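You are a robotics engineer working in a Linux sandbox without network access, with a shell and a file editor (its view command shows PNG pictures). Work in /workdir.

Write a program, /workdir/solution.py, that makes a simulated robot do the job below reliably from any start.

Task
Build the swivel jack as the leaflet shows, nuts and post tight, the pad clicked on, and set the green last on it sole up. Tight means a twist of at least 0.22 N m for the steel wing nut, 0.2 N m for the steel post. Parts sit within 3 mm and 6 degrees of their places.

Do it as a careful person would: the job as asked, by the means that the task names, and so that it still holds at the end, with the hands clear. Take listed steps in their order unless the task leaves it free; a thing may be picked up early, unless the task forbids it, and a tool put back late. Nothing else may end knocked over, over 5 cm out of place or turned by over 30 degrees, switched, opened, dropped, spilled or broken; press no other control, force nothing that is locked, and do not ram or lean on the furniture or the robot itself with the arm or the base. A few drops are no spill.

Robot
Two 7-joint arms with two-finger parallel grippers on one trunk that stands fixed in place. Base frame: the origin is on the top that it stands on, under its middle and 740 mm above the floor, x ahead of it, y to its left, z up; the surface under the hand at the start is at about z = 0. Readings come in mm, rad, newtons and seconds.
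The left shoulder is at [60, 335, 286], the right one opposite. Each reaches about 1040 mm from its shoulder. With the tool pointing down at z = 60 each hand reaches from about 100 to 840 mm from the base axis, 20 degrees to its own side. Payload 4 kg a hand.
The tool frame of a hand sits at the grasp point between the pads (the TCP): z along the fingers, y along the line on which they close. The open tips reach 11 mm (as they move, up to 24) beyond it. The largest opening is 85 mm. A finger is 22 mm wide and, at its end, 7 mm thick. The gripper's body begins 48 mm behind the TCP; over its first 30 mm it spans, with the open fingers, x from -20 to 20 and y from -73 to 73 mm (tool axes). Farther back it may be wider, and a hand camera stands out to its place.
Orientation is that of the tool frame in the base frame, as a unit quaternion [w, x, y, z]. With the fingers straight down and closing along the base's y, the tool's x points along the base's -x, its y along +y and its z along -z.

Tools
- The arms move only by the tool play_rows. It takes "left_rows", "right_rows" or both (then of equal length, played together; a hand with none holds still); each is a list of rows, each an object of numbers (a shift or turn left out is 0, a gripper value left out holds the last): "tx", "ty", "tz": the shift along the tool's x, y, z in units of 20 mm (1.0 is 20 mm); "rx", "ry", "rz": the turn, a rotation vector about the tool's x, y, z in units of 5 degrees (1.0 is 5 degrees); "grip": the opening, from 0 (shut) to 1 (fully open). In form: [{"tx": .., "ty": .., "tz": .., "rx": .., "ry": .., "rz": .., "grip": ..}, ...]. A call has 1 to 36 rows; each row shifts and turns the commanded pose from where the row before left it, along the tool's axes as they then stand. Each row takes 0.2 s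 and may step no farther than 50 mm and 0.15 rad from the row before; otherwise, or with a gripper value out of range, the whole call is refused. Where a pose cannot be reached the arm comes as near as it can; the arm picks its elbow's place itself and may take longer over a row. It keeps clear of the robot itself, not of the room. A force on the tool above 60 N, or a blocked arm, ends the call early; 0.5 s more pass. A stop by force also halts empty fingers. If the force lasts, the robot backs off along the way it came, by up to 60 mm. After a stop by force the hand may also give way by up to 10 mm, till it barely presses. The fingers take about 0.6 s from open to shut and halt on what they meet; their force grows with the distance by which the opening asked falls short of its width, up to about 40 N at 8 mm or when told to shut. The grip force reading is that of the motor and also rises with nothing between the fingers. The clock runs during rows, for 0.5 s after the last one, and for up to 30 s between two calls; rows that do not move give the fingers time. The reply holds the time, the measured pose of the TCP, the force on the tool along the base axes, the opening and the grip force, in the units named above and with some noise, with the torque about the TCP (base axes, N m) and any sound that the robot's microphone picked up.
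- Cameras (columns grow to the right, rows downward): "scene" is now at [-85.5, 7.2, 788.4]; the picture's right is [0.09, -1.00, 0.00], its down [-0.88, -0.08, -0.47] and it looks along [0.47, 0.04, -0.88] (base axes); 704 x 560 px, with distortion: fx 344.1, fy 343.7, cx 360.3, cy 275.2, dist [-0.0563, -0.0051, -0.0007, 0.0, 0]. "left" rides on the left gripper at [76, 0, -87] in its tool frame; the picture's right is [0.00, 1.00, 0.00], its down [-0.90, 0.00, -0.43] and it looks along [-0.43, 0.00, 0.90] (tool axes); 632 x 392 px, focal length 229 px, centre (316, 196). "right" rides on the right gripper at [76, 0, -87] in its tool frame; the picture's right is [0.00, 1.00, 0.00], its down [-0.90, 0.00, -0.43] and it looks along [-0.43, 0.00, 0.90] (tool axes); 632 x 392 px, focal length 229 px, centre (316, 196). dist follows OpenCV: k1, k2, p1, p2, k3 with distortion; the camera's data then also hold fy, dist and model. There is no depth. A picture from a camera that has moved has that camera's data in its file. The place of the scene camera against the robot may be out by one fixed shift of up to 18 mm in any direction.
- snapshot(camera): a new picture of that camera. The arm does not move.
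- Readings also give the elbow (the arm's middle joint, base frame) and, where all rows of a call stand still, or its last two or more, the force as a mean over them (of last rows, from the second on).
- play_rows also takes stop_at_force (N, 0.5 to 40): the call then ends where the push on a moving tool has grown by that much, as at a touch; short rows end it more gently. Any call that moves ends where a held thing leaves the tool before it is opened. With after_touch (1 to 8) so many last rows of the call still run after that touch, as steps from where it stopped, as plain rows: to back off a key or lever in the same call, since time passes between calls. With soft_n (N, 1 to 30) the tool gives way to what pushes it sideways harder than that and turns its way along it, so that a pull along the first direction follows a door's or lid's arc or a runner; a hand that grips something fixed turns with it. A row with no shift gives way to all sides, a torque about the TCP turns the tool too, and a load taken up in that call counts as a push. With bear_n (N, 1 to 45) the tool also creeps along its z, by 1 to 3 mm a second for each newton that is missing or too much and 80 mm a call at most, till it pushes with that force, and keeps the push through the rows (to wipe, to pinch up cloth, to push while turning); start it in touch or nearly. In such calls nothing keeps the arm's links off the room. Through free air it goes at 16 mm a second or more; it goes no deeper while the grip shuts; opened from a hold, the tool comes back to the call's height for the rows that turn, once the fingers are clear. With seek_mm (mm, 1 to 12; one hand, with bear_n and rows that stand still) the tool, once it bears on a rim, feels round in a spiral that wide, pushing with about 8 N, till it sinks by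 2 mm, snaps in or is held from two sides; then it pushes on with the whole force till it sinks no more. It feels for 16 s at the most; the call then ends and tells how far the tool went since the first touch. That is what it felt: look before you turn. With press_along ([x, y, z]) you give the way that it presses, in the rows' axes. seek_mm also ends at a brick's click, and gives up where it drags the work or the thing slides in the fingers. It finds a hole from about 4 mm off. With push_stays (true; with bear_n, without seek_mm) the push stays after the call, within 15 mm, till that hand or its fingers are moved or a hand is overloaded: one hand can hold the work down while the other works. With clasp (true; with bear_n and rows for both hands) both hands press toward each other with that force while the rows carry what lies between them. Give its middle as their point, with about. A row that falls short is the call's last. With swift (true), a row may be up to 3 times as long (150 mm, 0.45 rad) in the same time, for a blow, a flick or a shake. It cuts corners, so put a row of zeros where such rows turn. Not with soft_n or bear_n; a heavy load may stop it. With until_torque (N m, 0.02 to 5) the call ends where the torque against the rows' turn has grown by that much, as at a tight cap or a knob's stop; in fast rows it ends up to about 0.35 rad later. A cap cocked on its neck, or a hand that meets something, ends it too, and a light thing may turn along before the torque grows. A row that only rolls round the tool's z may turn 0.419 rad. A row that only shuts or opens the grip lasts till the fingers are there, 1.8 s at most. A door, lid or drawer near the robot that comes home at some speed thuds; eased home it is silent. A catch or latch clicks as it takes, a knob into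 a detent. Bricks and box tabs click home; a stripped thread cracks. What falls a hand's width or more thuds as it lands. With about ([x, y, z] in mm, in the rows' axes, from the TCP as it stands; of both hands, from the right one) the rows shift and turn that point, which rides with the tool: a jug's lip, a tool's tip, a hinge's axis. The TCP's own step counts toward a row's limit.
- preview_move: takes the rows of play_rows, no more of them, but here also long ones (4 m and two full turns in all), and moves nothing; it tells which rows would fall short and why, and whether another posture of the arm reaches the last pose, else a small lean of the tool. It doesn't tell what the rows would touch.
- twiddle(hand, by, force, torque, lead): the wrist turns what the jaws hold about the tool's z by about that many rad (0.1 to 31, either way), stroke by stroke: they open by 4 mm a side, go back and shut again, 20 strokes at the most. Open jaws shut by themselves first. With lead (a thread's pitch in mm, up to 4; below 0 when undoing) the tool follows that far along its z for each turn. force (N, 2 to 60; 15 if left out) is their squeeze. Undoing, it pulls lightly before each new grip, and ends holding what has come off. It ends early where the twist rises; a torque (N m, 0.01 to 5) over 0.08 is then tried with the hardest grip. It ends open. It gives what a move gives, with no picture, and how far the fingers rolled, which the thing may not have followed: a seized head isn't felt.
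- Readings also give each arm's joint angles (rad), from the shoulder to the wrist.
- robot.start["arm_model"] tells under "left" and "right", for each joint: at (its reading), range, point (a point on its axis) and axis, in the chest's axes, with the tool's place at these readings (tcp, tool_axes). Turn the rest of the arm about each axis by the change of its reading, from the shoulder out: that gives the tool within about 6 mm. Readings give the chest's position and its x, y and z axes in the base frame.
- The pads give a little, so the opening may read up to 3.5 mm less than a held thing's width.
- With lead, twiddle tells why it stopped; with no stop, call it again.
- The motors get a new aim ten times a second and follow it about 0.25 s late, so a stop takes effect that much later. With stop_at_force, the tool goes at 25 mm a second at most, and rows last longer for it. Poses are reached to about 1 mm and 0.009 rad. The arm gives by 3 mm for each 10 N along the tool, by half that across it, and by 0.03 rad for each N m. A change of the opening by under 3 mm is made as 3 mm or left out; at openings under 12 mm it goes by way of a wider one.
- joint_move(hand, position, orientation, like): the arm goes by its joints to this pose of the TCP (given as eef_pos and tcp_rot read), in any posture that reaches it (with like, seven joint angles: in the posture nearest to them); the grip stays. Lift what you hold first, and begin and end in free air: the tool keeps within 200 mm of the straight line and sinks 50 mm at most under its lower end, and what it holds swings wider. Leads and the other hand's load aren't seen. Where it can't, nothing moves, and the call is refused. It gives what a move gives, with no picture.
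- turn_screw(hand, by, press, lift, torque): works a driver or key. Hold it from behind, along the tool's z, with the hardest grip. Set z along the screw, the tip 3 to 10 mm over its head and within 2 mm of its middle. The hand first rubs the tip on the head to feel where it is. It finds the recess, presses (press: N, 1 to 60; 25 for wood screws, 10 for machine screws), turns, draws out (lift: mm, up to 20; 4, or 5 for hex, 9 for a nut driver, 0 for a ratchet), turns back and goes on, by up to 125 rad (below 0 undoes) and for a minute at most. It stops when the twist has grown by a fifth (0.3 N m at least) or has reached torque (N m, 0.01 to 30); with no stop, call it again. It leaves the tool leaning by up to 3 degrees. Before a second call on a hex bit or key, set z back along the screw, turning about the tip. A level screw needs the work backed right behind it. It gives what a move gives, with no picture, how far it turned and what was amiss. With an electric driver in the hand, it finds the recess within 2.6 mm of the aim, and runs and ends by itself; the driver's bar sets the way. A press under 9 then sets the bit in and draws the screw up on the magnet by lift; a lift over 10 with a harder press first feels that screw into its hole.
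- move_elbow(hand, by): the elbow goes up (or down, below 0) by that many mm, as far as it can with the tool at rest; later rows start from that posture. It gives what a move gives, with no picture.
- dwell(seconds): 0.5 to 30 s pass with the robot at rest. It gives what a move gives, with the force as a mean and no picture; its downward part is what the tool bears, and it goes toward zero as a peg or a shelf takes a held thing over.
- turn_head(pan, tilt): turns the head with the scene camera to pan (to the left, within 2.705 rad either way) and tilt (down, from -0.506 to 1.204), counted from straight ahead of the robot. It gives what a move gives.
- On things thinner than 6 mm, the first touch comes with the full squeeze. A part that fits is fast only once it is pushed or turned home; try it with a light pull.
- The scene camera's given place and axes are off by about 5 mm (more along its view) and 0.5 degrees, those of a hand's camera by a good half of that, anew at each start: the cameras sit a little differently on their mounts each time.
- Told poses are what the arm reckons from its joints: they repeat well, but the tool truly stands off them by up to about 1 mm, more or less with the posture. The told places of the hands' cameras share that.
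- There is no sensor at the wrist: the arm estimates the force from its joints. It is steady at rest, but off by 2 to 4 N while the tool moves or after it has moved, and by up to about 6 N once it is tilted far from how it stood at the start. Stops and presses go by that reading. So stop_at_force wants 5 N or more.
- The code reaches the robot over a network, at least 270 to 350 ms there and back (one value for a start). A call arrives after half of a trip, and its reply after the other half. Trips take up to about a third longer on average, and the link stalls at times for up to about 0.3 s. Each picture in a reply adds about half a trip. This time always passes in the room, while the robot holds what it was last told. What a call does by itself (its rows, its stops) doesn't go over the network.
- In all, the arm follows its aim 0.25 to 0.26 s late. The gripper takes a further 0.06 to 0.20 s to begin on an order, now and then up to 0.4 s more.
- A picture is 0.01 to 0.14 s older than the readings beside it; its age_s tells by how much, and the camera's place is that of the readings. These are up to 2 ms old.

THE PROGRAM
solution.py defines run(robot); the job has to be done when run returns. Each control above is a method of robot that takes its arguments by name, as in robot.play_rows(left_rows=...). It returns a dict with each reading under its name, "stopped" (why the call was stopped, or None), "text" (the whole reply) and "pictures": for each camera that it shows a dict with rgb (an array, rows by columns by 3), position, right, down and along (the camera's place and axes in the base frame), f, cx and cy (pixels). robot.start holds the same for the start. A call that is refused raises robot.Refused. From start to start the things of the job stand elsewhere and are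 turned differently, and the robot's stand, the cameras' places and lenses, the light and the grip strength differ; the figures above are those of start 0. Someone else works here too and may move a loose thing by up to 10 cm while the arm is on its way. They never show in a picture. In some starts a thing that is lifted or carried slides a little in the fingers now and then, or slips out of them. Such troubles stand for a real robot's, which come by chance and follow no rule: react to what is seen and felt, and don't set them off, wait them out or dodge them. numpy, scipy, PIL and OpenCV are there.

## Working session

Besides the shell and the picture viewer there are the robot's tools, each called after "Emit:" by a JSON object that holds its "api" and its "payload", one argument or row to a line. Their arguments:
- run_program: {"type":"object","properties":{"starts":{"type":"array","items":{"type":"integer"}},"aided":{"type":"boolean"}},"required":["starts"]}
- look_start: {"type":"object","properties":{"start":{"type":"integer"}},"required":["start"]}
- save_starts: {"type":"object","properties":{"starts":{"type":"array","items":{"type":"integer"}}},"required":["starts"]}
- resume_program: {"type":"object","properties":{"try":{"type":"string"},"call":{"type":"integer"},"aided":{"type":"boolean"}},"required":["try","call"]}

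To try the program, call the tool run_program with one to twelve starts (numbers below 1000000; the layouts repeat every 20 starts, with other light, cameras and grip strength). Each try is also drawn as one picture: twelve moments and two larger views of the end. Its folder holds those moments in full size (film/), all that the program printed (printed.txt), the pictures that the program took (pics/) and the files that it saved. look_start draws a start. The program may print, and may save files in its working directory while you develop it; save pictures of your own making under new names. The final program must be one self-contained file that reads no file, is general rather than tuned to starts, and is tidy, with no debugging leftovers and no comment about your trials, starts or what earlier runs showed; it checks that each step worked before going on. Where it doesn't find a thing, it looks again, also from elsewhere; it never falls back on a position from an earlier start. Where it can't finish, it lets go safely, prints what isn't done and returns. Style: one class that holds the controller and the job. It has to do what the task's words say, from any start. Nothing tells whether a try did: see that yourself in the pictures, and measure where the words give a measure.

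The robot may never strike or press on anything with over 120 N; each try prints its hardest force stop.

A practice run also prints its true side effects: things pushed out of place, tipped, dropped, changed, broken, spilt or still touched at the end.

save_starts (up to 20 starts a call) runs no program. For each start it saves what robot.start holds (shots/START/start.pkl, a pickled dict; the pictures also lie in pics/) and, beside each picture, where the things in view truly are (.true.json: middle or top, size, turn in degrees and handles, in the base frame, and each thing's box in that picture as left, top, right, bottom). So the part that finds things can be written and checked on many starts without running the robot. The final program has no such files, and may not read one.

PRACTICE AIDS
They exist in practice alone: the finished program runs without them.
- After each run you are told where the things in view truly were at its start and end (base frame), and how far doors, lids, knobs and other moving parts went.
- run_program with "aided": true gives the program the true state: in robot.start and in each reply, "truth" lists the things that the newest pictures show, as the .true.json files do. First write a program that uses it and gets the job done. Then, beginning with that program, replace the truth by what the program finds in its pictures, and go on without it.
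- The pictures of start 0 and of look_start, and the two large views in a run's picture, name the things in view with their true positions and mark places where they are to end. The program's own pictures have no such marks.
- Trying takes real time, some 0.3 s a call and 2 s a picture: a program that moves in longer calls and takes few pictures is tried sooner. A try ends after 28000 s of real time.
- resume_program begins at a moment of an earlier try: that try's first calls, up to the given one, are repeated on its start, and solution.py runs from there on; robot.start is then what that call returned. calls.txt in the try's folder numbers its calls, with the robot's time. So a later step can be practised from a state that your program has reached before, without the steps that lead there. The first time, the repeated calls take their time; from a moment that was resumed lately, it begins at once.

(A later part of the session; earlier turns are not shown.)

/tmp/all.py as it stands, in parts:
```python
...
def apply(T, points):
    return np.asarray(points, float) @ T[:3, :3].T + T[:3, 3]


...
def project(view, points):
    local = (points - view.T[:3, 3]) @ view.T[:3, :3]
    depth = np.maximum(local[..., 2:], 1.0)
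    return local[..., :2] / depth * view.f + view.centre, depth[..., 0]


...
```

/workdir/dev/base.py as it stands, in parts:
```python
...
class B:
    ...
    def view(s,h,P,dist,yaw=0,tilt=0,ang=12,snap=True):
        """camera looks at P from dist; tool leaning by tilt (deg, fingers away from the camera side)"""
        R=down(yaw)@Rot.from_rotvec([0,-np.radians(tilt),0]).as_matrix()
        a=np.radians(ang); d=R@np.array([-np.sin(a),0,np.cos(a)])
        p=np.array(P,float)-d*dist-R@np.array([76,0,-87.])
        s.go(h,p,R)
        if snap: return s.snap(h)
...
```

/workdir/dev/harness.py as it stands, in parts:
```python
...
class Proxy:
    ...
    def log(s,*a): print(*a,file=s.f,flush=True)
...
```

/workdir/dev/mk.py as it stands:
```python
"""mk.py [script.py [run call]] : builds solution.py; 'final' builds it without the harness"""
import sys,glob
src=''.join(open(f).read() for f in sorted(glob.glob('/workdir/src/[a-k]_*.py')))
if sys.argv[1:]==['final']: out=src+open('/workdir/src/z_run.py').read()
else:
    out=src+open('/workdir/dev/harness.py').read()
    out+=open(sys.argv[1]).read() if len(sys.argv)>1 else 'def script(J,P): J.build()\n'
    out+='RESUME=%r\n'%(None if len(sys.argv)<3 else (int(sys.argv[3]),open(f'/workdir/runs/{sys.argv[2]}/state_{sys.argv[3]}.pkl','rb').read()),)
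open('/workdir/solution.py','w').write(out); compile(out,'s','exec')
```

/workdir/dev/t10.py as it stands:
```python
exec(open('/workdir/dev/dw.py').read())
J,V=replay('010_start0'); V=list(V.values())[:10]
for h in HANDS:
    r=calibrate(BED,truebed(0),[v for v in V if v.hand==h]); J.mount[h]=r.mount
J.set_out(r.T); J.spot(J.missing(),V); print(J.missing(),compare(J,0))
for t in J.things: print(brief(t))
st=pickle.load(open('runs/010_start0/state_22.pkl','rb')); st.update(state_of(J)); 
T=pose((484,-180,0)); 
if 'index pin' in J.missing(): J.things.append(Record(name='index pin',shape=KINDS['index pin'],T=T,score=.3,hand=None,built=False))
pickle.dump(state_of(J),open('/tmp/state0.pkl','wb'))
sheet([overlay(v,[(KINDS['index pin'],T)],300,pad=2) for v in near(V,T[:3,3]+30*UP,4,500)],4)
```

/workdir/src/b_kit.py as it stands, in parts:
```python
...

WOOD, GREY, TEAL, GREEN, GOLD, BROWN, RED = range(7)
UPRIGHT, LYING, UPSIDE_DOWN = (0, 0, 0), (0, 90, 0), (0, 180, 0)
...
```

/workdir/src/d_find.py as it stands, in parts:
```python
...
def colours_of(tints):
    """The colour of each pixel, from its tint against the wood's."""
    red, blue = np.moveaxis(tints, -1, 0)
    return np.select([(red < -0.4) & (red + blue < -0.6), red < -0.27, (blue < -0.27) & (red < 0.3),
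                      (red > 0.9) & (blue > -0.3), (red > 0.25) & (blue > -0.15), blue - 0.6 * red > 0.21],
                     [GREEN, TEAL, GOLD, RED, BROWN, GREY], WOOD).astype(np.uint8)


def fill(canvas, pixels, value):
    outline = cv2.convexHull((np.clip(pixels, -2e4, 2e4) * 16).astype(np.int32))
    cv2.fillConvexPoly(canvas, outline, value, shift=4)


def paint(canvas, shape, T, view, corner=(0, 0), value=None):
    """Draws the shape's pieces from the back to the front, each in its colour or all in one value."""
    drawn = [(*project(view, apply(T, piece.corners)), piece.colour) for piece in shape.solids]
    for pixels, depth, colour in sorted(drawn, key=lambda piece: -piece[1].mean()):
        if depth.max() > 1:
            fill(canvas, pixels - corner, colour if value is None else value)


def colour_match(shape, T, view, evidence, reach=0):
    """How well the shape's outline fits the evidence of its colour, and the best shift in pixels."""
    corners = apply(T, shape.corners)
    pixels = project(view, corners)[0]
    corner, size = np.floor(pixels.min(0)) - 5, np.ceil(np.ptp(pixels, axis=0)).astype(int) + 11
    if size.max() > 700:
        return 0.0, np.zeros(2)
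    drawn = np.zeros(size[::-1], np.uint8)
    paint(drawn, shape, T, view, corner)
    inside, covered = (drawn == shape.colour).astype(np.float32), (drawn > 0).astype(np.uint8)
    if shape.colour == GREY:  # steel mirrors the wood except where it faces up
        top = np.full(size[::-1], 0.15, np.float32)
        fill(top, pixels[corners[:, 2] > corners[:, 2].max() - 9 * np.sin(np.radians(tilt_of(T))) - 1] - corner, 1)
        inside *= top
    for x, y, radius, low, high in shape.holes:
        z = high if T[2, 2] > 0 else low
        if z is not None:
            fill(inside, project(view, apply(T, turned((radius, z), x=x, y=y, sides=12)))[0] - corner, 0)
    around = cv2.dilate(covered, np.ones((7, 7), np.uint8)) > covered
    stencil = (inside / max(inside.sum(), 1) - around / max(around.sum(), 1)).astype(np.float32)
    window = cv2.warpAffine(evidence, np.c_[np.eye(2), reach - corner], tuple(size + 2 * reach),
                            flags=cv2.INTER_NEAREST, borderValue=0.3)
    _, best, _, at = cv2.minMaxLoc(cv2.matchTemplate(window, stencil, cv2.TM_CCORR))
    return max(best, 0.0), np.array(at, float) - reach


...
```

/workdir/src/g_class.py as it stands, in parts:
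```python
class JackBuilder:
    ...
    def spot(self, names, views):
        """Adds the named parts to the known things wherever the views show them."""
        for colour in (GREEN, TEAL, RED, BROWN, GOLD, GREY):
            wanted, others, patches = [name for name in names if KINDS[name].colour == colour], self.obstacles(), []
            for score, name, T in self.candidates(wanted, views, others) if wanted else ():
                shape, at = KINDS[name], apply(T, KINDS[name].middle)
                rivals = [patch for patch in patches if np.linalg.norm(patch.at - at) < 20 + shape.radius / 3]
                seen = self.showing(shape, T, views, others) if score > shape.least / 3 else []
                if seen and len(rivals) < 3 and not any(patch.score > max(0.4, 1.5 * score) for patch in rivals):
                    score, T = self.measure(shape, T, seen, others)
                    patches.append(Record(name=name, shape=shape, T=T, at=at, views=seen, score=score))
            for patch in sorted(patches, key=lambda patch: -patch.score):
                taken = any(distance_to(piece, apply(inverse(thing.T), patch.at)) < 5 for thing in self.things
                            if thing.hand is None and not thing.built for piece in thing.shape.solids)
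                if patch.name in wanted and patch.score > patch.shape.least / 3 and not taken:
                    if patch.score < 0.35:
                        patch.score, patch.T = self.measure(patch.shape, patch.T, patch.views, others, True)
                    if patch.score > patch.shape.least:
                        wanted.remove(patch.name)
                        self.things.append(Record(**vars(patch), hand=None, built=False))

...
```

View /workdir/view/a.png

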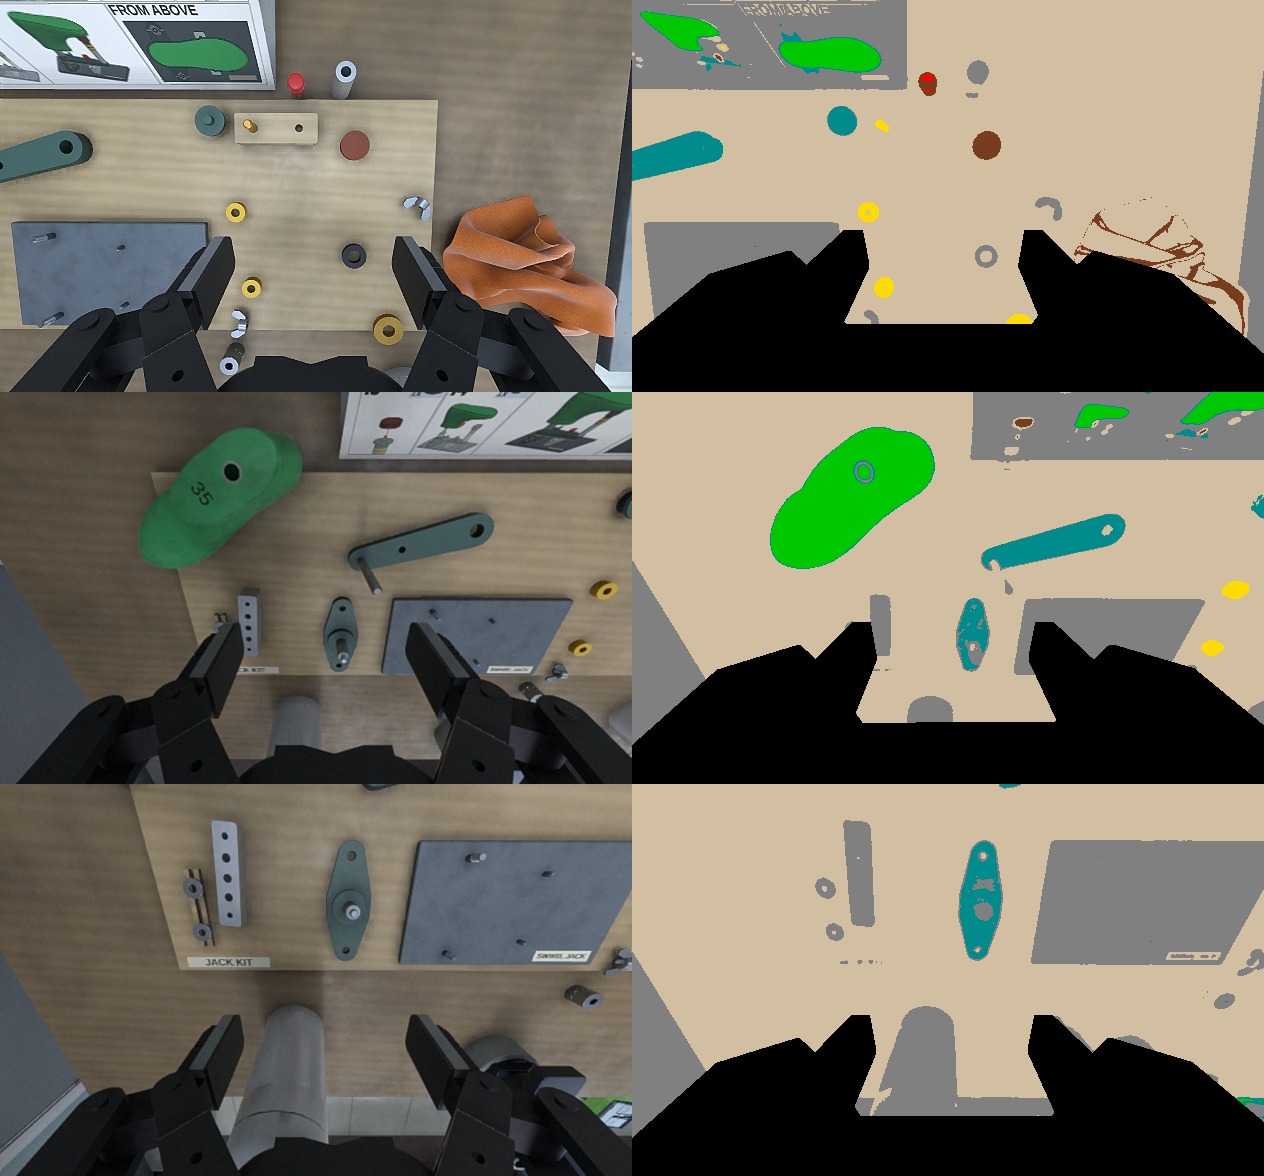

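```bash
cd /workdir; python3 - <<'E'
p='src/d_find.py'; s=open(p).read()
s=s.replace('''                      (red > 0.9) & (blue > -0.3), (red > 0.25) & (blue > -0.15), blue - 0.6 * red > 0.21],
                     [GREEN, TEAL, GOLD, RED, BROWN, GREY], WOOD)''','''                      (red > 0.25) & (blue > -0.1 - red / 5), blue - 0.6 * red > 0.21],
                     [GREEN, TEAL, GOLD, RED, GREY], WOOD)''')
a=s.index("    drawn = [(*project"); b=s.index("def colour_match")
s=s[:a]+'''    pieces = [(apply(T, piece.corners), piece.colour) for piece in shape.solids]
    for points, colour in sorted(pieces, key=lambda piece: -piece[0].mean(0) @ view.T[:3, 2]):
        depth = (points - view.T[:3, 3]) @ view.T[:3, 2] - 30
        ahead = depth > 0
        share = depth[ahead, None] / (depth[ahead, None] - depth[~ahead])
        cut = points[ahead, None] + share[..., None] * (points[~ahead] - points[ahead, None])
        if ahead.any():
            pixels = project(view, np.vstack([points[ahead], cut.reshape(-1, 3)]))[0]
            fill(canvas, pixels - corner, colour if value is None else value)


'''+s[b:]
open(p,'w').write(s)
p='src/b_kit.py'; s=open(p).read()
s=s.replace("GOLD, BROWN, RED = range(7)","GOLD, RED = range(6)").replace("(BROWN,","(RED,")
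open(p,'w').write(s)
p='src/g_class.py'; s=open(p).read()
s=s.replace("RED, BROWN, GOLD","RED, GOLD")
open(p,'w').write(s)
E
python3 dev/t10.py | head -3;  python3 dev/t4.py 1 2 3 4 | tail -4 &  python3 dev/t4.py 5 7 8 11 | tail -4; wait
```

```text
[] ['last d0.7 tilt 0/0 s0.21']
<bed [251.5  62.9  12.   -0.    0.  -89.9] s0.00>
<last [441.4 410.4  12.   -0.   -0.  121.1] s0.21>
5 7.7s missing [] ['brass pin d6.3 tilt 0/0 s0.23', 'index pin d30.5 tilt 93/90 s0.14', 'saddle d1.8 tilt 32/32 s0.24', 'last d0.7 tilt 0/0 s0.30']
7 8.5s missing [] ['index block d10.7 tilt 0/17 s0.23', 'collar d1.4 tilt 0/0 s0.25', 'brass pin d1.4 tilt 0/0 s0.22', 'sleeve d2.2 tilt 1/0 s0.23', 'saddle d6.6 tilt 0/0 s0.17', 'last d0.7 tilt 0/0 s0.24', 'wing nut d3.3 tilt 79/90 s0.17', 'wing nut d2.1 tilt 91/90 s0.26']
8 7.4s missing ['last', 'sleeve'] ['swivel arm d1.4 tilt 0/0 s0.22', 'brass pin d5.2 tilt 0/0 s0.21', 'long toe sleeve MISSING [420.0, -290.0, 41.0]', 'green last MISSING [453.0, 507.0, 66.0]']
11 7.2s missing ['sleeve'] ['brass pin d0.2 tilt 0/0 s0.28', 'index pin d19.4 tilt 116/90 s0.25', 'long toe sleeve MISSING [402.0, -6.0, 41.0]', 'saddle d11.7 tilt 50/66 s0.20', 'last d2.0 tilt 0/0 s0.19', 'post d266.1 tilt 0/0 s0.51']
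1 7.3s missing ['saddle'] ['brass pin d0.7 tilt 0/0 s0.26', 'toe saddle MISSING [416.0, -83.0, 23.0]', 'last d0.7 tilt 0/0 s0.19', 'wing nut d1.2 tilt 97/90 s0.39']
2 8.6s missing ['brass pin', 'sleeve'] ['brass last pin MISSING [488.0, -77.0, 33.0]', 'long toe sleeve MISSING [481.0, -36.0, 41.0]', 'saddle d2.5 tilt 2/0 s0.26', 'last d0.6 tilt 0/0 s0.24', 'wing nut d0.8 tilt 89/90 s0.26', 'wing nut d1.1 tilt 87/90 s0.23']
3 7.9s missing ['saddle'] ['washer d2.1 tilt 2/0 s0.27', 'washer d1.9 tilt 2/0 s0.29', 'index block d2.9 tilt 12/13 s0.26', 'sleeve d1.2 tilt 90/90 s0.17', 'toe saddle MISSING [502.0, -245.0, 23.0]', 'last d0.6 tilt 0/0 s0.13']
4 7.9s missing ['sleeve'] ['brass pin d0.8 tilt 0/0 s0.20', 'index pin d2.3 tilt 90/103 s0.26', 'long toe sleeve MISSING [530.0, -80.0, 10.0]', 'last d0.5 tilt 0/0 s0.23', 'wing nut d0.3 tilt 89/90 s0.23', 'wing nut d1.2 tilt 94/90 s0.29']
```

```bash
cd /workdir; python3 dev/mk.py dev/s_exp.py
```

```text
(no output)
```

Emit:
{"api": "run_program", "payload": {
  "starts": [0,1,3,4,5,8]
}}

```text
start 0: the program ran to its end; ended at 303 s after 187 calls; force stops 0; side effects: none; picture: runs/012_start0/film.png
truly, at the start (base frame, mm): spindle foot middle [253.0, 258.0, 40.0], turned -90.0 degrees; steel washer middle [223.0, 435.0, 22.0], turned -90.0 degrees; steel washer middle [273.0, 435.0, 22.0], turned -90.0 degrees; index block middle [284.0, 389.0, 25.0], turned 85.0 degrees; brass bearing ring middle [174.0, -301.0, 16.0], turned -48.0 degrees; swivel arm middle [398.0, 169.0, 63.0], turned 105.0 degrees; black collar middle [276.0, -253.0, 16.0], turned 170.0 degrees; brass last pin middle [438.0, -127.0, 33.0], turned -90.0 degrees; red index pin middle [484.0, -180.0, 26.0], turned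 165.0 degrees; long toe sleeve middle [491.0, -234.0, 29.0], turned 31.0 degrees; yellow spacer middle [233.0, -118.0, 17.0], turned -162.0 degrees; yellow spacer middle [334.0, -100.0, 17.0], turned -7.0 degrees; toe saddle middle [447.0, -74.0, 23.0], turned -14.0 degrees; green last middle [441.0, 410.0, 66.0], turned 121.0 degrees; steel wing nut middle [184.0, -101.0, 21.0], turned 176.0 degrees; steel wing nut middle [342.0, -334.0, 21.0], turned -126.0 degrees
truly, at the end (base frame, mm): spindle foot middle [251.0, 133.0, 52.0], turned -90.0 degrees; steel washer middle [305.0, 133.0, 36.0], turned -90.0 degrees; brass bearing ring middle [174.0, -301.0, 16.0], turned -48.0 degrees; swivel arm middle [398.0, 169.0, 63.0], turned 105.0 degrees; black collar middle [276.0, -253.0, 16.0], turned 170.0 degrees; brass last pin middle [438.0, -127.0, 33.0], turned -90.0 degrees; red index pin middle [484.0, -180.0, 26.0], turned 165.0 degrees; long toe sleeve middle [491.0, -234.0, 29.0], turned 31.0 degrees; yellow spacer middle [233.0, -118.0, 17.0], turned -162.0 degrees; yellow spacer middle [334.0, -100.0, 17.0], turned -7.0 degrees; toe saddle middle [447.0, -74.0, 23.0], turned -14.0 degrees; green last middle [441.0, 410.0, 66.0], turned 121.0 degrees; steel wing nut middle [180.0, -101.0, 20.0], turned 176.0 degrees; steel wing nut middle [384.0, 4.0, 23.0], turned 173.0 degrees; steel post middle [129.0, -88.0, 14.0], turned -47.0 degrees; rubber toe pad middle [419.0, -251.0, 18.0], turned 120.0 degrees

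start 1: the program ran to its end; ended at 198 s after 111 calls; force stops 0; side effects: none; picture: runs/012_start1/film.png
truly, at the start (base frame, mm): spindle foot middle [253.0, 408.0, 40.0], turned -90.0 degrees; steel washer middle [223.0, 585.0, 22.0], turned -90.0 degrees; steel washer middle [273.0, 585.0, 22.0], turned -90.0 degrees; index block middle [191.0, 535.0, 25.0], turned 109.0 degrees; brass bearing ring middle [189.0, -191.0, 16.0], turned 155.0 degrees; swivel arm middle [415.0, 213.0, 63.0], turned 93.0 degrees; black collar middle [171.0, -39.0, 16.0], turned -178.0 degrees; brass last pin middle [438.0, 23.0, 33.0], turned -90.0 degrees; red index pin middle [384.0, -153.0, 21.0], turned 61.0 degrees; long toe sleeve middle [404.0, -23.0, 41.0], turned 28.0 degrees; yellow spacer middle [253.0, -52.0, 17.0], turned -32.0 degrees; yellow spacer middle [20.0, 110.0, 5.0], turned -37.0 degrees; toe saddle middle [416.0, -83.0, 23.0], turned 39.0 degrees; green last middle [469.0, 516.0, 66.0], turned -14.0 degrees; steel wing nut middle [288.0, -167.0, 21.0], turned 27.0 degrees; steel wing nut middle [309.0, -3.0, 21.0], turned -1.0 degrees
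truly, at the end (base frame, mm): spindle foot middle [251.0, 283.0, 52.0], turned -90.0 degrees; steel washer middle [223.0, 585.0, 22.0], turned -90.0 degrees; steel washer middle [198.0, 283.0, 36.0], turned -90.0 degrees; index block middle [191.0, 535.0, 25.0], turned 109.0 degrees; brass bearing ring middle [189.0, -191.0, 16.0], turned 155.0 degrees; swivel arm middle [415.0, 213.0, 63.0], turned 93.0 degrees; black collar middle [171.0, -39.0, 16.0], turned -178.0 degrees; brass last pin middle [438.0, 23.0, 33.0], turned -90.0 degrees; red index pin middle [383.0, -155.0, 21.0], turned 61.0 degrees; long toe sleeve middle [404.0, -26.0, 41.0], turned 29.0 degrees; yellow spacer middle [253.0, -52.0, 17.0], turned -32.0 degrees; yellow spacer middle [20.0, 110.0, 5.0], turned -37.0 degrees; toe saddle middle [416.0, -83.0, 23.0], turned 39.0 degrees; green last middle [469.0, 516.0, 66.0], turned -14.0 degrees; steel wing nut middle [356.0, 2.0, 20.0], turned 29.0 degrees; steel wing nut middle [306.0, -3.0, 20.0], turned -1.0 degrees

start 3: the program ran to its end; ended at 375 s after 148 calls; force stops 0; side effects: none; picture: runs/012_start3/film.png
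truly, at the start (base frame, mm): spindle foot middle [303.0, 308.0, 40.0], turned -90.0 degrees; steel washer middle [273.0, 485.0, 22.0], turned -90.0 degrees; steel washer middle [323.0, 485.0, 22.0], turned -90.0 degrees; index block middle [203.0, 499.0, 22.0], turned -42.0 degrees; brass bearing ring middle [125.0, -200.0, 4.0], turned -74.0 degrees; swivel arm middle [433.0, 155.0, 63.0], turned 77.0 degrees; black collar middle [384.0, -256.0, 16.0], turned 90.0 degrees; brass last pin middle [488.0, -77.0, 33.0], turned -90.0 degrees; red index pin middle [519.0, -160.0, 21.0], turned 169.0 degrees; long toe sleeve middle [472.0, -351.0, 10.0], turned 176.0 degrees; yellow spacer middle [387.0, -183.0, 17.0], turned 138.0 degrees; yellow spacer middle [112.0, 39.0, 5.0], turned -146.0 degrees; toe saddle middle [502.0, -245.0, 23.0], turned -29.0 degrees; green last middle [502.0, 475.0, 66.0], turned -54.0 degrees; steel wing nut middle [230.0, -98.0, 21.0], turned 16.0 degrees; steel wing nut middle [238.0, -157.0, 21.0], turned 98.0 degrees
truly, at the end (base frame, mm): spindle foot middle [301.0, 183.0, 52.0], turned -89.0 degrees; steel washer middle [273.0, 485.0, 22.0], turned -90.0 degrees; steel washer middle [323.0, 485.0, 22.0], turned -90.0 degrees; index block middle [203.0, 499.0, 22.0], turned -42.0 degrees; brass bearing ring middle [125.0, -200.0, 4.0], turned -74.0 degrees; swivel arm middle [433.0, 155.0, 63.0], turned 77.0 degrees; black collar middle [384.0, -256.0, 16.0], turned 90.0 degrees; brass last pin middle [301.0, 183.0, 107.0], turned -90.0 degrees; red index pin middle [517.0, -160.0, 21.0], turned 169.0 degrees; long toe sleeve middle [472.0, -351.0, 10.0], turned 176.0 degrees; yellow spacer middle [387.0, -183.0, 17.0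], turned 138.0 degrees; yellow spacer middle [112.0, 39.0, 5.0], turned -146.0 degrees; toe saddle middle [502.0, -245.0, 23.0], turned -29.0 degrees; green last middle [500.0, 474.0, 66.0], turned -53.0 degrees; steel wing nut middle [227.0, -99.0, 20.0], turned 16.0 degrees; steel wing nut middle [237.0, -154.0, 20.0], turned 98.0 degrees

start 4: the program ran to its end; ended at 530 s after 327 calls; force stops 0; side effects: none; picture: runs/012_start4/film.png
truly, at the start (base frame, mm): spindle foot middle [253.0, 358.0, 40.0], turned -90.0 degrees; steel washer middle [273.0, 535.0, 22.0], turned -90.0 degrees; index block middle [185.0, 457.0, 25.0], turned 72.0 degrees; brass bearing ring middle [73.0, -210.0, 4.0], turned -42.0 degrees; swivel arm middle [416.0, 91.0, 63.0], turned 121.0 degrees; black collar middle [273.0, -222.0, 16.0], turned -90.0 degrees; brass last pin middle [438.0, -27.0, 33.0], turned -90.0 degrees; red index pin middle [483.0, -160.0, 15.0], turned 86.0 degrees; long toe sleeve middle [530.0, -80.0, 10.0], turned -91.0 degrees; yellow spacer middle [130.0, -112.0, 5.0], turned 125.0 degrees; yellow spacer middle [157.0, -28.0, 11.0], turned -140.0 degrees; toe saddle middle [348.0, -81.0, 23.0], turned -138.0 degrees; green last middle [409.0, 427.0, 66.0], turned -90.0 degrees; steel wing nut middle [228.0, -29.0, 20.0], turned -39.0 degrees; steel wing nut middle [274.0, -86.0, 20.0], turned 166.0 degrees; steel post middle [338.0, -144.0, 26.0], turned 89.0 degrees
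truly, at the end (base frame, mm): spindle foot middle [251.0, 233.0, 52.0], turned -90.0 degrees; steel washer middle [223.0, 535.0, 22.0], turned -90.0 degrees; steel washer middle [273.0, 535.0, 22.0], turned -90.0 degrees; index block middle [251.0, 145.0, 37.0], turned 90.0 degrees; swivel arm middle [251.0, 166.0, 101.0], turned -90.0 degrees; black collar middle [273.0, -222.0, 16.0], turned -90.0 degrees; brass last pin middle [438.0, -27.0, 33.0], turned -90.0 degrees; red index pin middle [483.0, -160.0, 15.0], turned 86.0 degrees; long toe sleeve middle [530.0, -80.0, 10.0], turned -91.0 degrees; yellow spacer middle [252.0, 93.0, 69.0], turned 110.0 degrees; yellow spacer middle [252.0, 93.0, 79.0], turned -153.0 degrees; toe saddle middle [252.0, 93.0, 151.0], turned -139.0 degrees; green last middle [409.0, 427.0, 66.0], turned -90.0 degrees; steel wing nut middle [228.0, -29.0, 20.0], turned -39.0 degrees; steel wing nut middle [274.0, -86.0, 20.0], turned 166.0 degrees; steel post middle [338.0, -144.0, 26.0], turned 89.0 degrees

start 5: the program ran to its end; ended at 102 s after 55 calls; force stops 0; side effects: none; picture: runs/012_start5/film.png
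truly, at the start (base frame, mm): spindle foot middle [253.0, 358.0, 40.0], turned -90.0 degrees; steel washer middle [273.0, 535.0, 22.0], turned -90.0 degrees; index block middle [202.0, 483.0, 25.0], turned -77.0 degrees; brass bearing ring middle [223.0, -224.0, 16.0], turned -76.0 degrees; swivel arm middle [412.0, 219.0, 63.0], turned -71.0 degrees; black collar middle [128.0, -82.0, 4.0], turned -153.0 degrees; brass last pin middle [438.0, -27.0, 33.0], turned -90.0 degrees; red index pin middle [395.0, 27.0, 21.0], turned 122.0 degrees; long toe sleeve middle [407.0, 80.0, 41.0], turned -92.0 degrees; yellow spacer middle [292.0, -224.0, 17.0], turned -34.0 degrees; yellow spacer middle [251.0, -4.0, 17.0], turned 40.0 degrees; toe saddle middle [441.0, -272.0, 16.0], turned -171.0 degrees; green last middle [406.0, 499.0, 66.0], turned 100.0 degrees; steel wing nut middle [132.0, 22.0, 9.0], turned 178.0 degrees; steel wing nut middle [206.0, -60.0, 21.0], turned 149.0 degrees; steel post middle [117.0, 73.0, 14.0], turned 159.0 degrees
truly, at the end (base frame, mm): spindle foot middle [253.0, 358.0, 40.0], turned -90.0 degrees; steel washer middle [273.0, 535.0, 22.0], turned -90.0 degrees; index block middle [202.0, 483.0, 25.0], turned -77.0 degrees; brass bearing ring middle [223.0, -224.0, 16.0], turned -76.0 degrees; swivel arm middle [412.0, 219.0, 63.0], turned -71.0 degrees; black collar middle [128.0, -82.0, 4.0], turned -153.0 degrees; brass last pin middle [438.0, -27.0, 33.0], turned -90.0 degrees; red index pin middle [394.0, 28.0, 21.0], turned 122.0 degrees; long toe sleeve middle [407.0, 80.0, 41.0], turned -92.0 degrees; yellow spacer middle [292.0, -224.0, 17.0], turned -34.0 degrees; yellow spacer middle [251.0, -4.0, 17.0], turned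 40.0 degrees; toe saddle middle [441.0, -272.0, 16.0], turned -170.0 degrees; green last middle [406.0, 499.0, 66.0], turned 100.0 degrees; steel wing nut middle [132.0, 22.0, 9.0], turned 178.0 degrees; steel wing nut middle [203.0, -59.0, 20.0], turned 149.0 degrees; steel post middle [117.0, 73.0, 14.0], turned 159.0 degrees
,name)(**kw)
           ~~~~~~~~~~~~~~~~~^^^^^^
           ~~~~~~~~~~~~^^
Refused: row 1 steps farther than a row can; nothing moved

start 8: the program ran to its end; ended at 437 s after 229 calls; force stops 0; side effects: none; picture: runs/012_start8/film.png
truly, at the start (base frame, mm): spindle foot middle [253.0, 308.0, 40.0], turned -90.0 degrees; steel washer middle [273.0, 485.0, 22.0], turned -90.0 degrees; index block middle [176.0, 440.0, 25.0], turned 102.0 degrees; brass bearing ring middle [15.0, -203.0, 4.0], turned 137.0 degrees; swivel arm middle [420.0, 179.0, 63.0], turned 116.0 degrees; black collar middle [158.0, -75.0, 11.0], turned -78.0 degrees; brass last pin middle [438.0, -77.0, 33.0], turned -90.0 degrees; red index pin middle [371.0, 24.0, 21.0], turned -78.0 degrees; long toe sleeve middle [420.0, -290.0, 41.0], turned -41.0 degrees; yellow spacer middle [254.0, -301.0, 17.0], turned -91.0 degrees; yellow spacer middle [294.0, -176.0, 17.0], turned 151.0 degrees; toe saddle middle [473.0, -221.0, 23.0], turned 16.0 degrees; green last middle [453.0, 507.0, 66.0], turned 62.0 degrees; steel wing nut middle [123.0, -11.0, 9.0], turned 61.0 degrees; steel wing nut middle [185.0, -150.0, 21.0], turned -175.0 degrees; steel post middle [304.0, -57.0, 26.0], turned 77.0 degrees
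truly, at the end (base frame, mm): spindle foot middle [251.0, 184.0, 52.0], turned -90.0 degrees; steel washer middle [273.0, 485.0, 22.0], turned -90.0 degrees; index block middle [251.0, 95.0, 37.0], turned 90.0 degrees; swivel arm middle [249.0, 116.0, 101.0], turned -91.0 degrees; black collar middle [251.0, 184.0, 68.0], turned -76.0 degrees; brass last pin middle [438.0, -77.0, 33.0], turned -90.0 degrees; red index pin middle [251.0, 96.0, 76.0], turned 1.0 degrees; long toe sleeve middle [420.0, -290.0, 41.0], turned -41.0 degrees; yellow spacer middle [254.0, -301.0, 17.0], turned -91.0 degrees; yellow spacer middle [294.0, -176.0, 17.0], turned 151.0 degrees; toe saddle middle [473.0, -221.0, 23.0], turned 16.0 degrees; green last middle [453.0, 507.0, 66.0], turned 62.0 degrees; steel wing nut middle [123.0, -11.0, 9.0], turned 61.0 degrees; steel wing nut middle [182.0, -151.0, 20.0], turned -175.0 degrees; steel post middle [304.0, -57.0, 26.0], turned 77.0 degrees; rubber toe pad middle [360.0, -224.0, 18.0], turned 149.0 degrees
```

```bash
cd /workdir; cat > dev/lg.sh <<'E'
#!/bin/bash
# lg.sh run_start from to [width] : log lines between two call numbers
awk -v a=$2 -v b=$3 '/^#[0-9]+ /{n=substr($1,2)+0} n>=a && n<=b' /workdir/runs/$1/log.txt | sed -E 's/ (left|right)_rows=/ \1/; s/ q\[[^]]*\]//; s/, /,/g; s/  +/ /g; s/ g(0\.[0-9])//' | cut -c1-${4:-200}
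E
chmod +x dev/lg.sh; grep -E "=====|FAILED" runs/012_start*/log.txt | cut -c1-120; dev/lg.sh 012_start0 70 135
```

```text
runs/012_start0/log.txt:===== survey  done at call 34 t 56.7
runs/012_start0/log.txt:===== fit_part spindle foot done at call 48 t 91.7
runs/012_start0/log.txt:===== fit_part washer done at call 64 t 123.2
runs/012_start0/log.txt:FAILED the wing nut could not be put in its place
runs/012_start1/log.txt:===== survey  done at call 34 t 53.8
runs/012_start1/log.txt:===== fit_part spindle foot done at call 48 t 85.6
runs/012_start1/log.txt:===== fit_part washer done at call 68 t 117.9
runs/012_start1/log.txt:FAILED the wing nut could not be picked up
runs/012_start3/log.txt:===== survey  done at call 34 t 56.0
runs/012_start3/log.txt:===== fit_part spindle foot done at call 48 t 91.1
runs/012_start3/log.txt:===== fit_part post done at call 71 t 240.9
runs/012_start3/log.txt:===== fit_part brass pin done at call 90 t 273.9
runs/012_start3/log.txt:FAILED the last could not be picked up
runs/012_start4/log.txt:===== survey  done at call 34 t 51.1
runs/012_start4/log.txt:===== fit_part index block done at call 49 t 94.2
runs/012_start4/log.txt:===== fit_part spindle foot done at call 63 t 120.3
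runs/012_start4/log.txt:===== fit_part bearing ring done at call 88 t 157.2
runs/012_start4/log.txt:===== fit_part swivel arm done at call 102 t 185.7
runs/012_start4/log.txt:FAILED the sleeve could not be picked up
runs/012_start4/log.txt:FAILED the spacer was not found
runs/012_start4/log.txt:FAILED the spacer was not found
runs/012_start4/log.txt:===== fit_part saddle done at call 310 t 500.9
runs/012_start4/log.txt:===== fit_part pad done at call 327 t 529.0
runs/012_start5/log.txt:===== survey  done at call 34 t 54.7
runs/012_start8/log.txt:===== survey  done at call 37 t 64.1
runs/012_start8/log.txt:===== fit_part index block done at call 51 t 98.2
runs/012_start8/log.txt:===== fit_part spindle foot done at call 65 t 122.9
runs/012_start8/log.txt:===== fit_part bearing ring done at call 95 t 188.6
runs/012_start8/log.txt:===== fit_part swivel arm done at call 109 t 218.6
runs/012_start8/log.txt:===== fit_part collar done at call 124 t 251.2
runs/012_start8/log.txt:FAILED the index pin was not found
#70 t136 c0 left1 p[327.1,-322.9,34.9] F[-1.2,0.5,0.0] M[-0.06,-0.21,0.26] w56.0 
#71 t138 c0 left3 p[328.1,-322.9,95.6] F[-0.2,-0.8,0.6] M[-0.06,0.11,0.44] w56.0 
 take <wing nut [ 352. -338.3 20.7 51.3 -91.8 -91.8] s0.32> <plan left c4.4 at[ 327.3 -323.1 34.4] lean36 slant54 open56> -> False 
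 approach <wing nut [ 183.8 -111.9 20.7 1.9 126.4 126.4] s0.41> . -> None 
#73 t144 c0 left21 p[398.6,560.3,290.8] F[-1.1,-0.2,0.3] M[-0.01,-0.21,0.03] w56.0 
#75 t149 c0 right19 p[183.9,-88.8,99.6] F[-0.5,0.2,1.9] M[0.13,-0.18,0.1] w85.2 
#76 c0 pic18
 confirm <spacer [ 233.2 -118.3 12.1 0. -0. 1.3] s0.62> . -> True by [-0.2 -0.1 -0. ]
 confirm <wing nut [ 183.8 -111.9 20.7 1.9 126.4 126.4] s0.41> . -> False by [0. 0. 0.]
 spot -> None <wing nut [ 513.1 -587.3 8.6 5.9 -124.5 -124.5] s0.25>
 approach <wing nut [ 183.8 -111.9 20.7 1.9 126.4 126.4] s0.41> . -> None 
 approach <wing nut [ 352. -338.3 20.7 51.3 -91.8 -91.8] s0.32> . -> None 
#78 t155 c0 right19 p[399.9,-559.9,289.9] F[-1.7,0.9,1.4] M[-0.3,-0.38,0.08] w85.2 
#80 t161 c0 left21 p[328.5,-322.5,97.3] F[-0.7,-0.2,-1.8] M[-0.35,-0.15,0.45] w84.8 
#81 c0 pic19
 confirm <wing nut [ 352. -338.3 20.7 51.3 -91.8 -91.8] s0.32> . -> False by [0. 0. 0.]
 spot -> None <wing nut [ 366.1 -333.5 20.7 49.4 -93.8 -93.8] s0.20>
 approach <wing nut [ 352. -338.3 20.7 51.3 -91.8 -91.8] s0.32> . -> None 
 approach <wing nut [ 513.1 -587.3 8.6 5.9 -124.5 -124.5] s0.25> . -> None 
#83 t168 c0 left21 p[401.4,560.8,289.0] F[-0.2,0.9,1.3] M[-0.19,-0.07,0.2] w84.8 
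#85 t172 c0 right15 p[510.0,-559.0,87.3] F[-1.2,0.5,2.2] M[0.12,-0.27,0.1] w85.2 
#86 c0 pic20
 confirm <wing nut [ 513.1 -587.3 8.6 5.9 -124.5 -124.5] s0.25> . -> False by [0. 0. 0.]
 approach <wing nut [ 513.1 -587.3 8.6 5.9 -124.5 -124.5] s0.25> . -> None 
 approach <wing nut [ 366.1 -333.5 20.7 49.4 -93.8 -93.8] s0.20> . -> None 
#88 t177 c0 right15 p[400.1,-560.8,290.0] F[-0.6,1.0,0.4] M[-0.27,-0.11,-0.03] w85.2 
#90 t183 c0 left20 p[342.6,-316.6,98.0] F[-0.7,0.6,-0.1] M[-0.12,-0.02,0.29] w84.8 
#91 c0 pic21
 confirm <wing nut [ 366. -333.6 22.3 29.2 -101.7 -81.1] s0.25> . -> True by [-0.1 -0.1 1.6]
 approach <wing nut [ 366. -333.6 22.3 29.2 -101.7 -81.1] s0.25> . -> <plan left c4.8 at[ 345.3 -317.1 35.1] lean43 slant51 open56> 
#92 t188 c0 left14 stop_at_force=9 p[344.6,-316.4,34.6] F[0.1,-1.6,-1.0] M[0.01,0.03,0.45] w56.0 
#93 t191 c0 left1 p[345.3,-316.6,35.0] F[-0.6,-0.2,2.6] M[-0.05,-0.05,0.42] w37.2 g39.7 
#94 t192 c0 left3 p[344.6,-316.7,74.2] F[0.0,-0.9,-0.8] M[-0.01,-0.06,0.25] w37.2 g39.1 
 take <wing nut [ 366. -333.6 22.3 29.2 -101.7 -81.1] s0.25> <plan left c4.8 at[ 345.3 -317.1 35.1] lean43 slant51 open56> -> True 
#96 t198 c0 left22 p[377.4,-8.8,78.0] F[-1.2,1.1,-0.4] M[-0.17,0.05,-0.01] w37.2 g39.9 
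 aim left . [384.8 3.1 12.1 0. 0. 150. ] -> [377.8 -9. 38.8 -70.1 121.5 27.6] 
#97 t200 c0 left3 p[377.7,-8.6,44.8] F[-2.0,0.2,0.1] M[-0.12,0.03,0.08] w37.2 g39.1 
#98 t202 c0 left7 stop_at_force=6 p[377.6,-8.9,39.1] F[-2.5,1.5,2.6] M[-0.29,-0.29,0.11] w37.2 g39.5 
 lower left [377.8 -9. 38.8 -70.1 121.5 27.6] 4 0.00 6 -> 0.32 
 set_down left . [377.8 -9. 38.8 -70.1 121.5 27.6] -> True 
#99 t203 c0 left1 p[377.9,-9.0,38.2] F[-1.9,1.5,1.0] M[-0.26,-0.16,0.15] w46.4 
#100 t205 c0 left3 p[377.3,-9.5,83.6] F[-1.7,-0.3,0.0] M[0.09,-0.16,0.11] w46.4 
#102 t207 c0 left6 p[384.2,3.1,107.2] F[0.4,0.2,0.6] M[-0.14,0.08,0.13] w85.2 
#103 c0 pic22
 confirm <saddle [447.1 -74.1 12.1 0. 0. -3.1] s0.40> . -> True by [-0.5 0.2 -0. ]
 confirm <wing nut [384.6 3.1 12.4 -0.1 0.2 150. ] s0.25> . -> False by [0. 0. 0.]
 spot -> None <wing nut [385.4 5.4 12.1 0. -0. -7.1] s0.30>
 approach <wing nut [384.6 3.1 12.4 -0.1 0.2 150. ] s0.25> . -> None 
#105 t210 c0 left3 p[385.4,5.5,106.8] F[0.2,0.4,-0.1] M[-0.07,0.07,0.16] w85.2 
#106 c0 pic23
 confirm <saddle [447. -74.3 12.1 -0. 0. -2.9] s0.37> . -> True by [-0.1 -0.1 0. ]
 confirm <wing nut [385.6 5.2 12.1 0. -0. -7.5] s0.30> . -> True by [ 0.2 -0.2 -0. ]
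 approach <wing nut [385.6 5.2 12.1 0. -0. -7.5] s0.30> . -> <plan left c1.5 at[385.6 5.2 41.9] lean0 slant0 open56> 
#107 t214 c0 left14 stop_at_force=9 p[385.7,5.2,41.2] F[2.2,0.6,0.6] M[-0.1,0.28,0.15] w56.4 
#108 t216 c0 left1 p[385.5,5.1,41.6] F[2.0,0.4,1.1] M[-0.06,0.29,0.15] w38.0 g39.4 
#109 t218 c0 left3 p[385.7,4.8,81.8] F[0.8,1.4,0.3] M[-0.16,0.25,0.21] w38.0 g39.8 
 take <wing nut [385.6 5.2 12.1 0. -0. -7.5] s0.30> <plan left c1.5 at[385.6 5.2 41.9] lean0 slant0 open56> -> True 
#110 c0.1 preview_move {'left_rows': 21} left hand would fall short: row 19,20,21 (row 19: joint 6,7 at its end (1 is at the shoulder); short by 6.0 mm and 0.14 rad; another posture of the arm reaches
#111 c0.0 preview_move {'left_rows': 21} left hand would fall short: row 17,18,19,20,21 (row 17: joint 6,7 at its end (1 is at the shoulder); short by 7.0 mm and 0.052 rad; another posture of the arm 
#112 t221 c0 left5 p[385.9,4.9,258.9] F[1.5,0.3,-0.4] M[-0.01,0.27,0.05] w38.0 g40.1 
REFUSED joint_move it found no way there; nothing moved
 swing left [302.4 132.8 116.7 155.8 90.2 0. ] [[302.4 132.8 64.7 155.8 90.2 0. ]] None -> False 
 aim left . [302.4 132.9 35.6 -0. 0. 150.2] -> None 
#114 c0.0 preview_move {'left_rows': 21} left hand would fall short: row 19,20,21 (row 19: joint 6,7 at its end (1 is at the shoulder); short by 9.0 mm and 0.14 rad; another posture of the arm reaches
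#115 c0.0 preview_move {'left_rows': 21} left hand would fall short: row 17,18,19,20,21 (row 17: joint 6,7 at its end (1 is at the shoulder); short by 7.0 mm and 0.052 rad; another posture of the arm 
REFUSED joint_move it found no way there; nothing moved
 swing left [302.4 132.8 116.7 155.8 90.2 0. ] [[302.4 132.8 64.7 155.8 90.2 0. ]] None -> False 
 aim left . [302.4 132.9 35.6 -0. 0. 150.2] -> None 
#117 c0.0 preview_move {'left_rows': 21} left hand would fall short: row 19,20,21 (row 19: joint 6,7 at its end (1 is at the shoulder); short by 9.0 mm and 0.14 rad; another posture of the arm reaches
#118 c0.0 preview_move {'left_rows': 21} left hand would fall short: row 17,18,19,20,21 (row 17: joint 6,7 at its end (1 is at the shoulder); short by 7.0 mm and 0.052 rad; another posture of the arm 
REFUSED joint_move it found no way there; nothing moved
 swing left [302.4 132.8 116.7 155.8 90.2 0. ] [[302.4 132.8 64.7 155.8 90.2 0. ]] None -> False 
 aim left . [302.4 132.9 35.6 -0. 0. 150.2] -> None 
#121 t227 c0 left5 p[385.8,5.2,72.0] F[0.2,1.7,-0.1] M[-0.29,0.19,0.22] w38.0 g39.6 
#122 t229 c0 left7 stop_at_force=7 p[385.6,4.9,41.8] F[-0.1,0.0,0.0] M[-0.05,0.11,0.08] w38.0 g39.9 
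#123 t231 c0 left1 p[385.4,4.8,42.0] F[0.0,0.1,0.1] M[-0.06,0.13,0.07] w47.6 
#124 t233 c0 left4 p[385.4,5.0,101.1] F[1.0,1.6,0.4] M[-0.29,0.34,0.26] w47.6 
 put_back <plan left c1.5 at[385.6 5.2 41.9] lean0 slant0 open56> -> None 
#126 t235 c0 left1 p[385.6,4.5,107.1] F[-0.1,0.9,-0.3] M[-0.1,-0.07,0.11] w85.2 
#127 c0 pic24
 confirm <saddle [447.1 -74.2 12.1 -0. -0. -5.5] s0.34> . -> True by [0.1 0. 0. ]
 confirm <spacer [ 334.1 -100.3 12.1 -0. 0. -4.8] s0.55> . -> True by [-0.4 -0. 0. ]
 confirm <wing nut [385.4 4.7 12.1 0. -0. -7.8] s0.28> . -> True by [-0.2 -0.1 -0.6]
 approach <wing nut [385.4 4.7 12.1 0. -0. -7.8] s0.28> . -> <plan left c1.5 at[385.4 4.7 41.9] lean0 slant0 open56> 
#128 t240 c0 left15 stop_at_force=9 p[385.9,5.0,41.0] F[-0.2,1.5,0.9] M[-0.37,0.05,0.16] w56.4 
#129 t242 c0 left1 p[385.7,4.7,41.3] F[0.3,1.5,0.5] M[-0.42,0.13,0.25] w38.0 g39.8 
#130 t243 c0 left3 p[385.1,4.9,81.1] F[0.1,0.7,-1.4] M[-0.02,0.19,0.03] w38.0 g39.8 
 take <wing nut [385.4 4.7 12.1 0. -0. -7.8] s0.28> <plan left c1.5 at[385.4 4.7 41.9] lean0 slant0 open56> -> True 
#131 c0.0 preview_move {'left_rows': 21} left hand would fall short: row 19,20,21 (row 19: joint 6,7 at its end (1 is at the shoulder); short by 7.0 mm and 0.157 rad; another posture of the arm reache
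#132 c0.0 preview_move {'left_rows': 21} left hand would fall short: row 17,18,19,20,21 (row 17: joint 6,7 at its end (1 is at the shoulder); short by 8.0 mm and 0.07 rad; another posture of the arm r
#133 t246 c0 left5 p[385.5,4.9,260.9] F[0.0,0.4,-0.4] M[-0.01,0.16,-0.03] w38.0 g39.6 
REFUSED joint_move it found no way there; nothing moved
 swing left [302.2 132.6 116.5 155.8 90.2 0. ] [[302.2 132.6 64.5 155.8 90.2 0. ]] None -> False 
 aim left . [302.4 132.9 35.6 -0. 0. 150.2] -> None 
#135 c0.0 preview_move {'left_rows': 21} left hand would fall short: row 19,20,21 (row 19: joint 6,7 at its end (1 is at the shoulder); short by 10.0 mm and 0.157 rad; another posture of the arm reach
```

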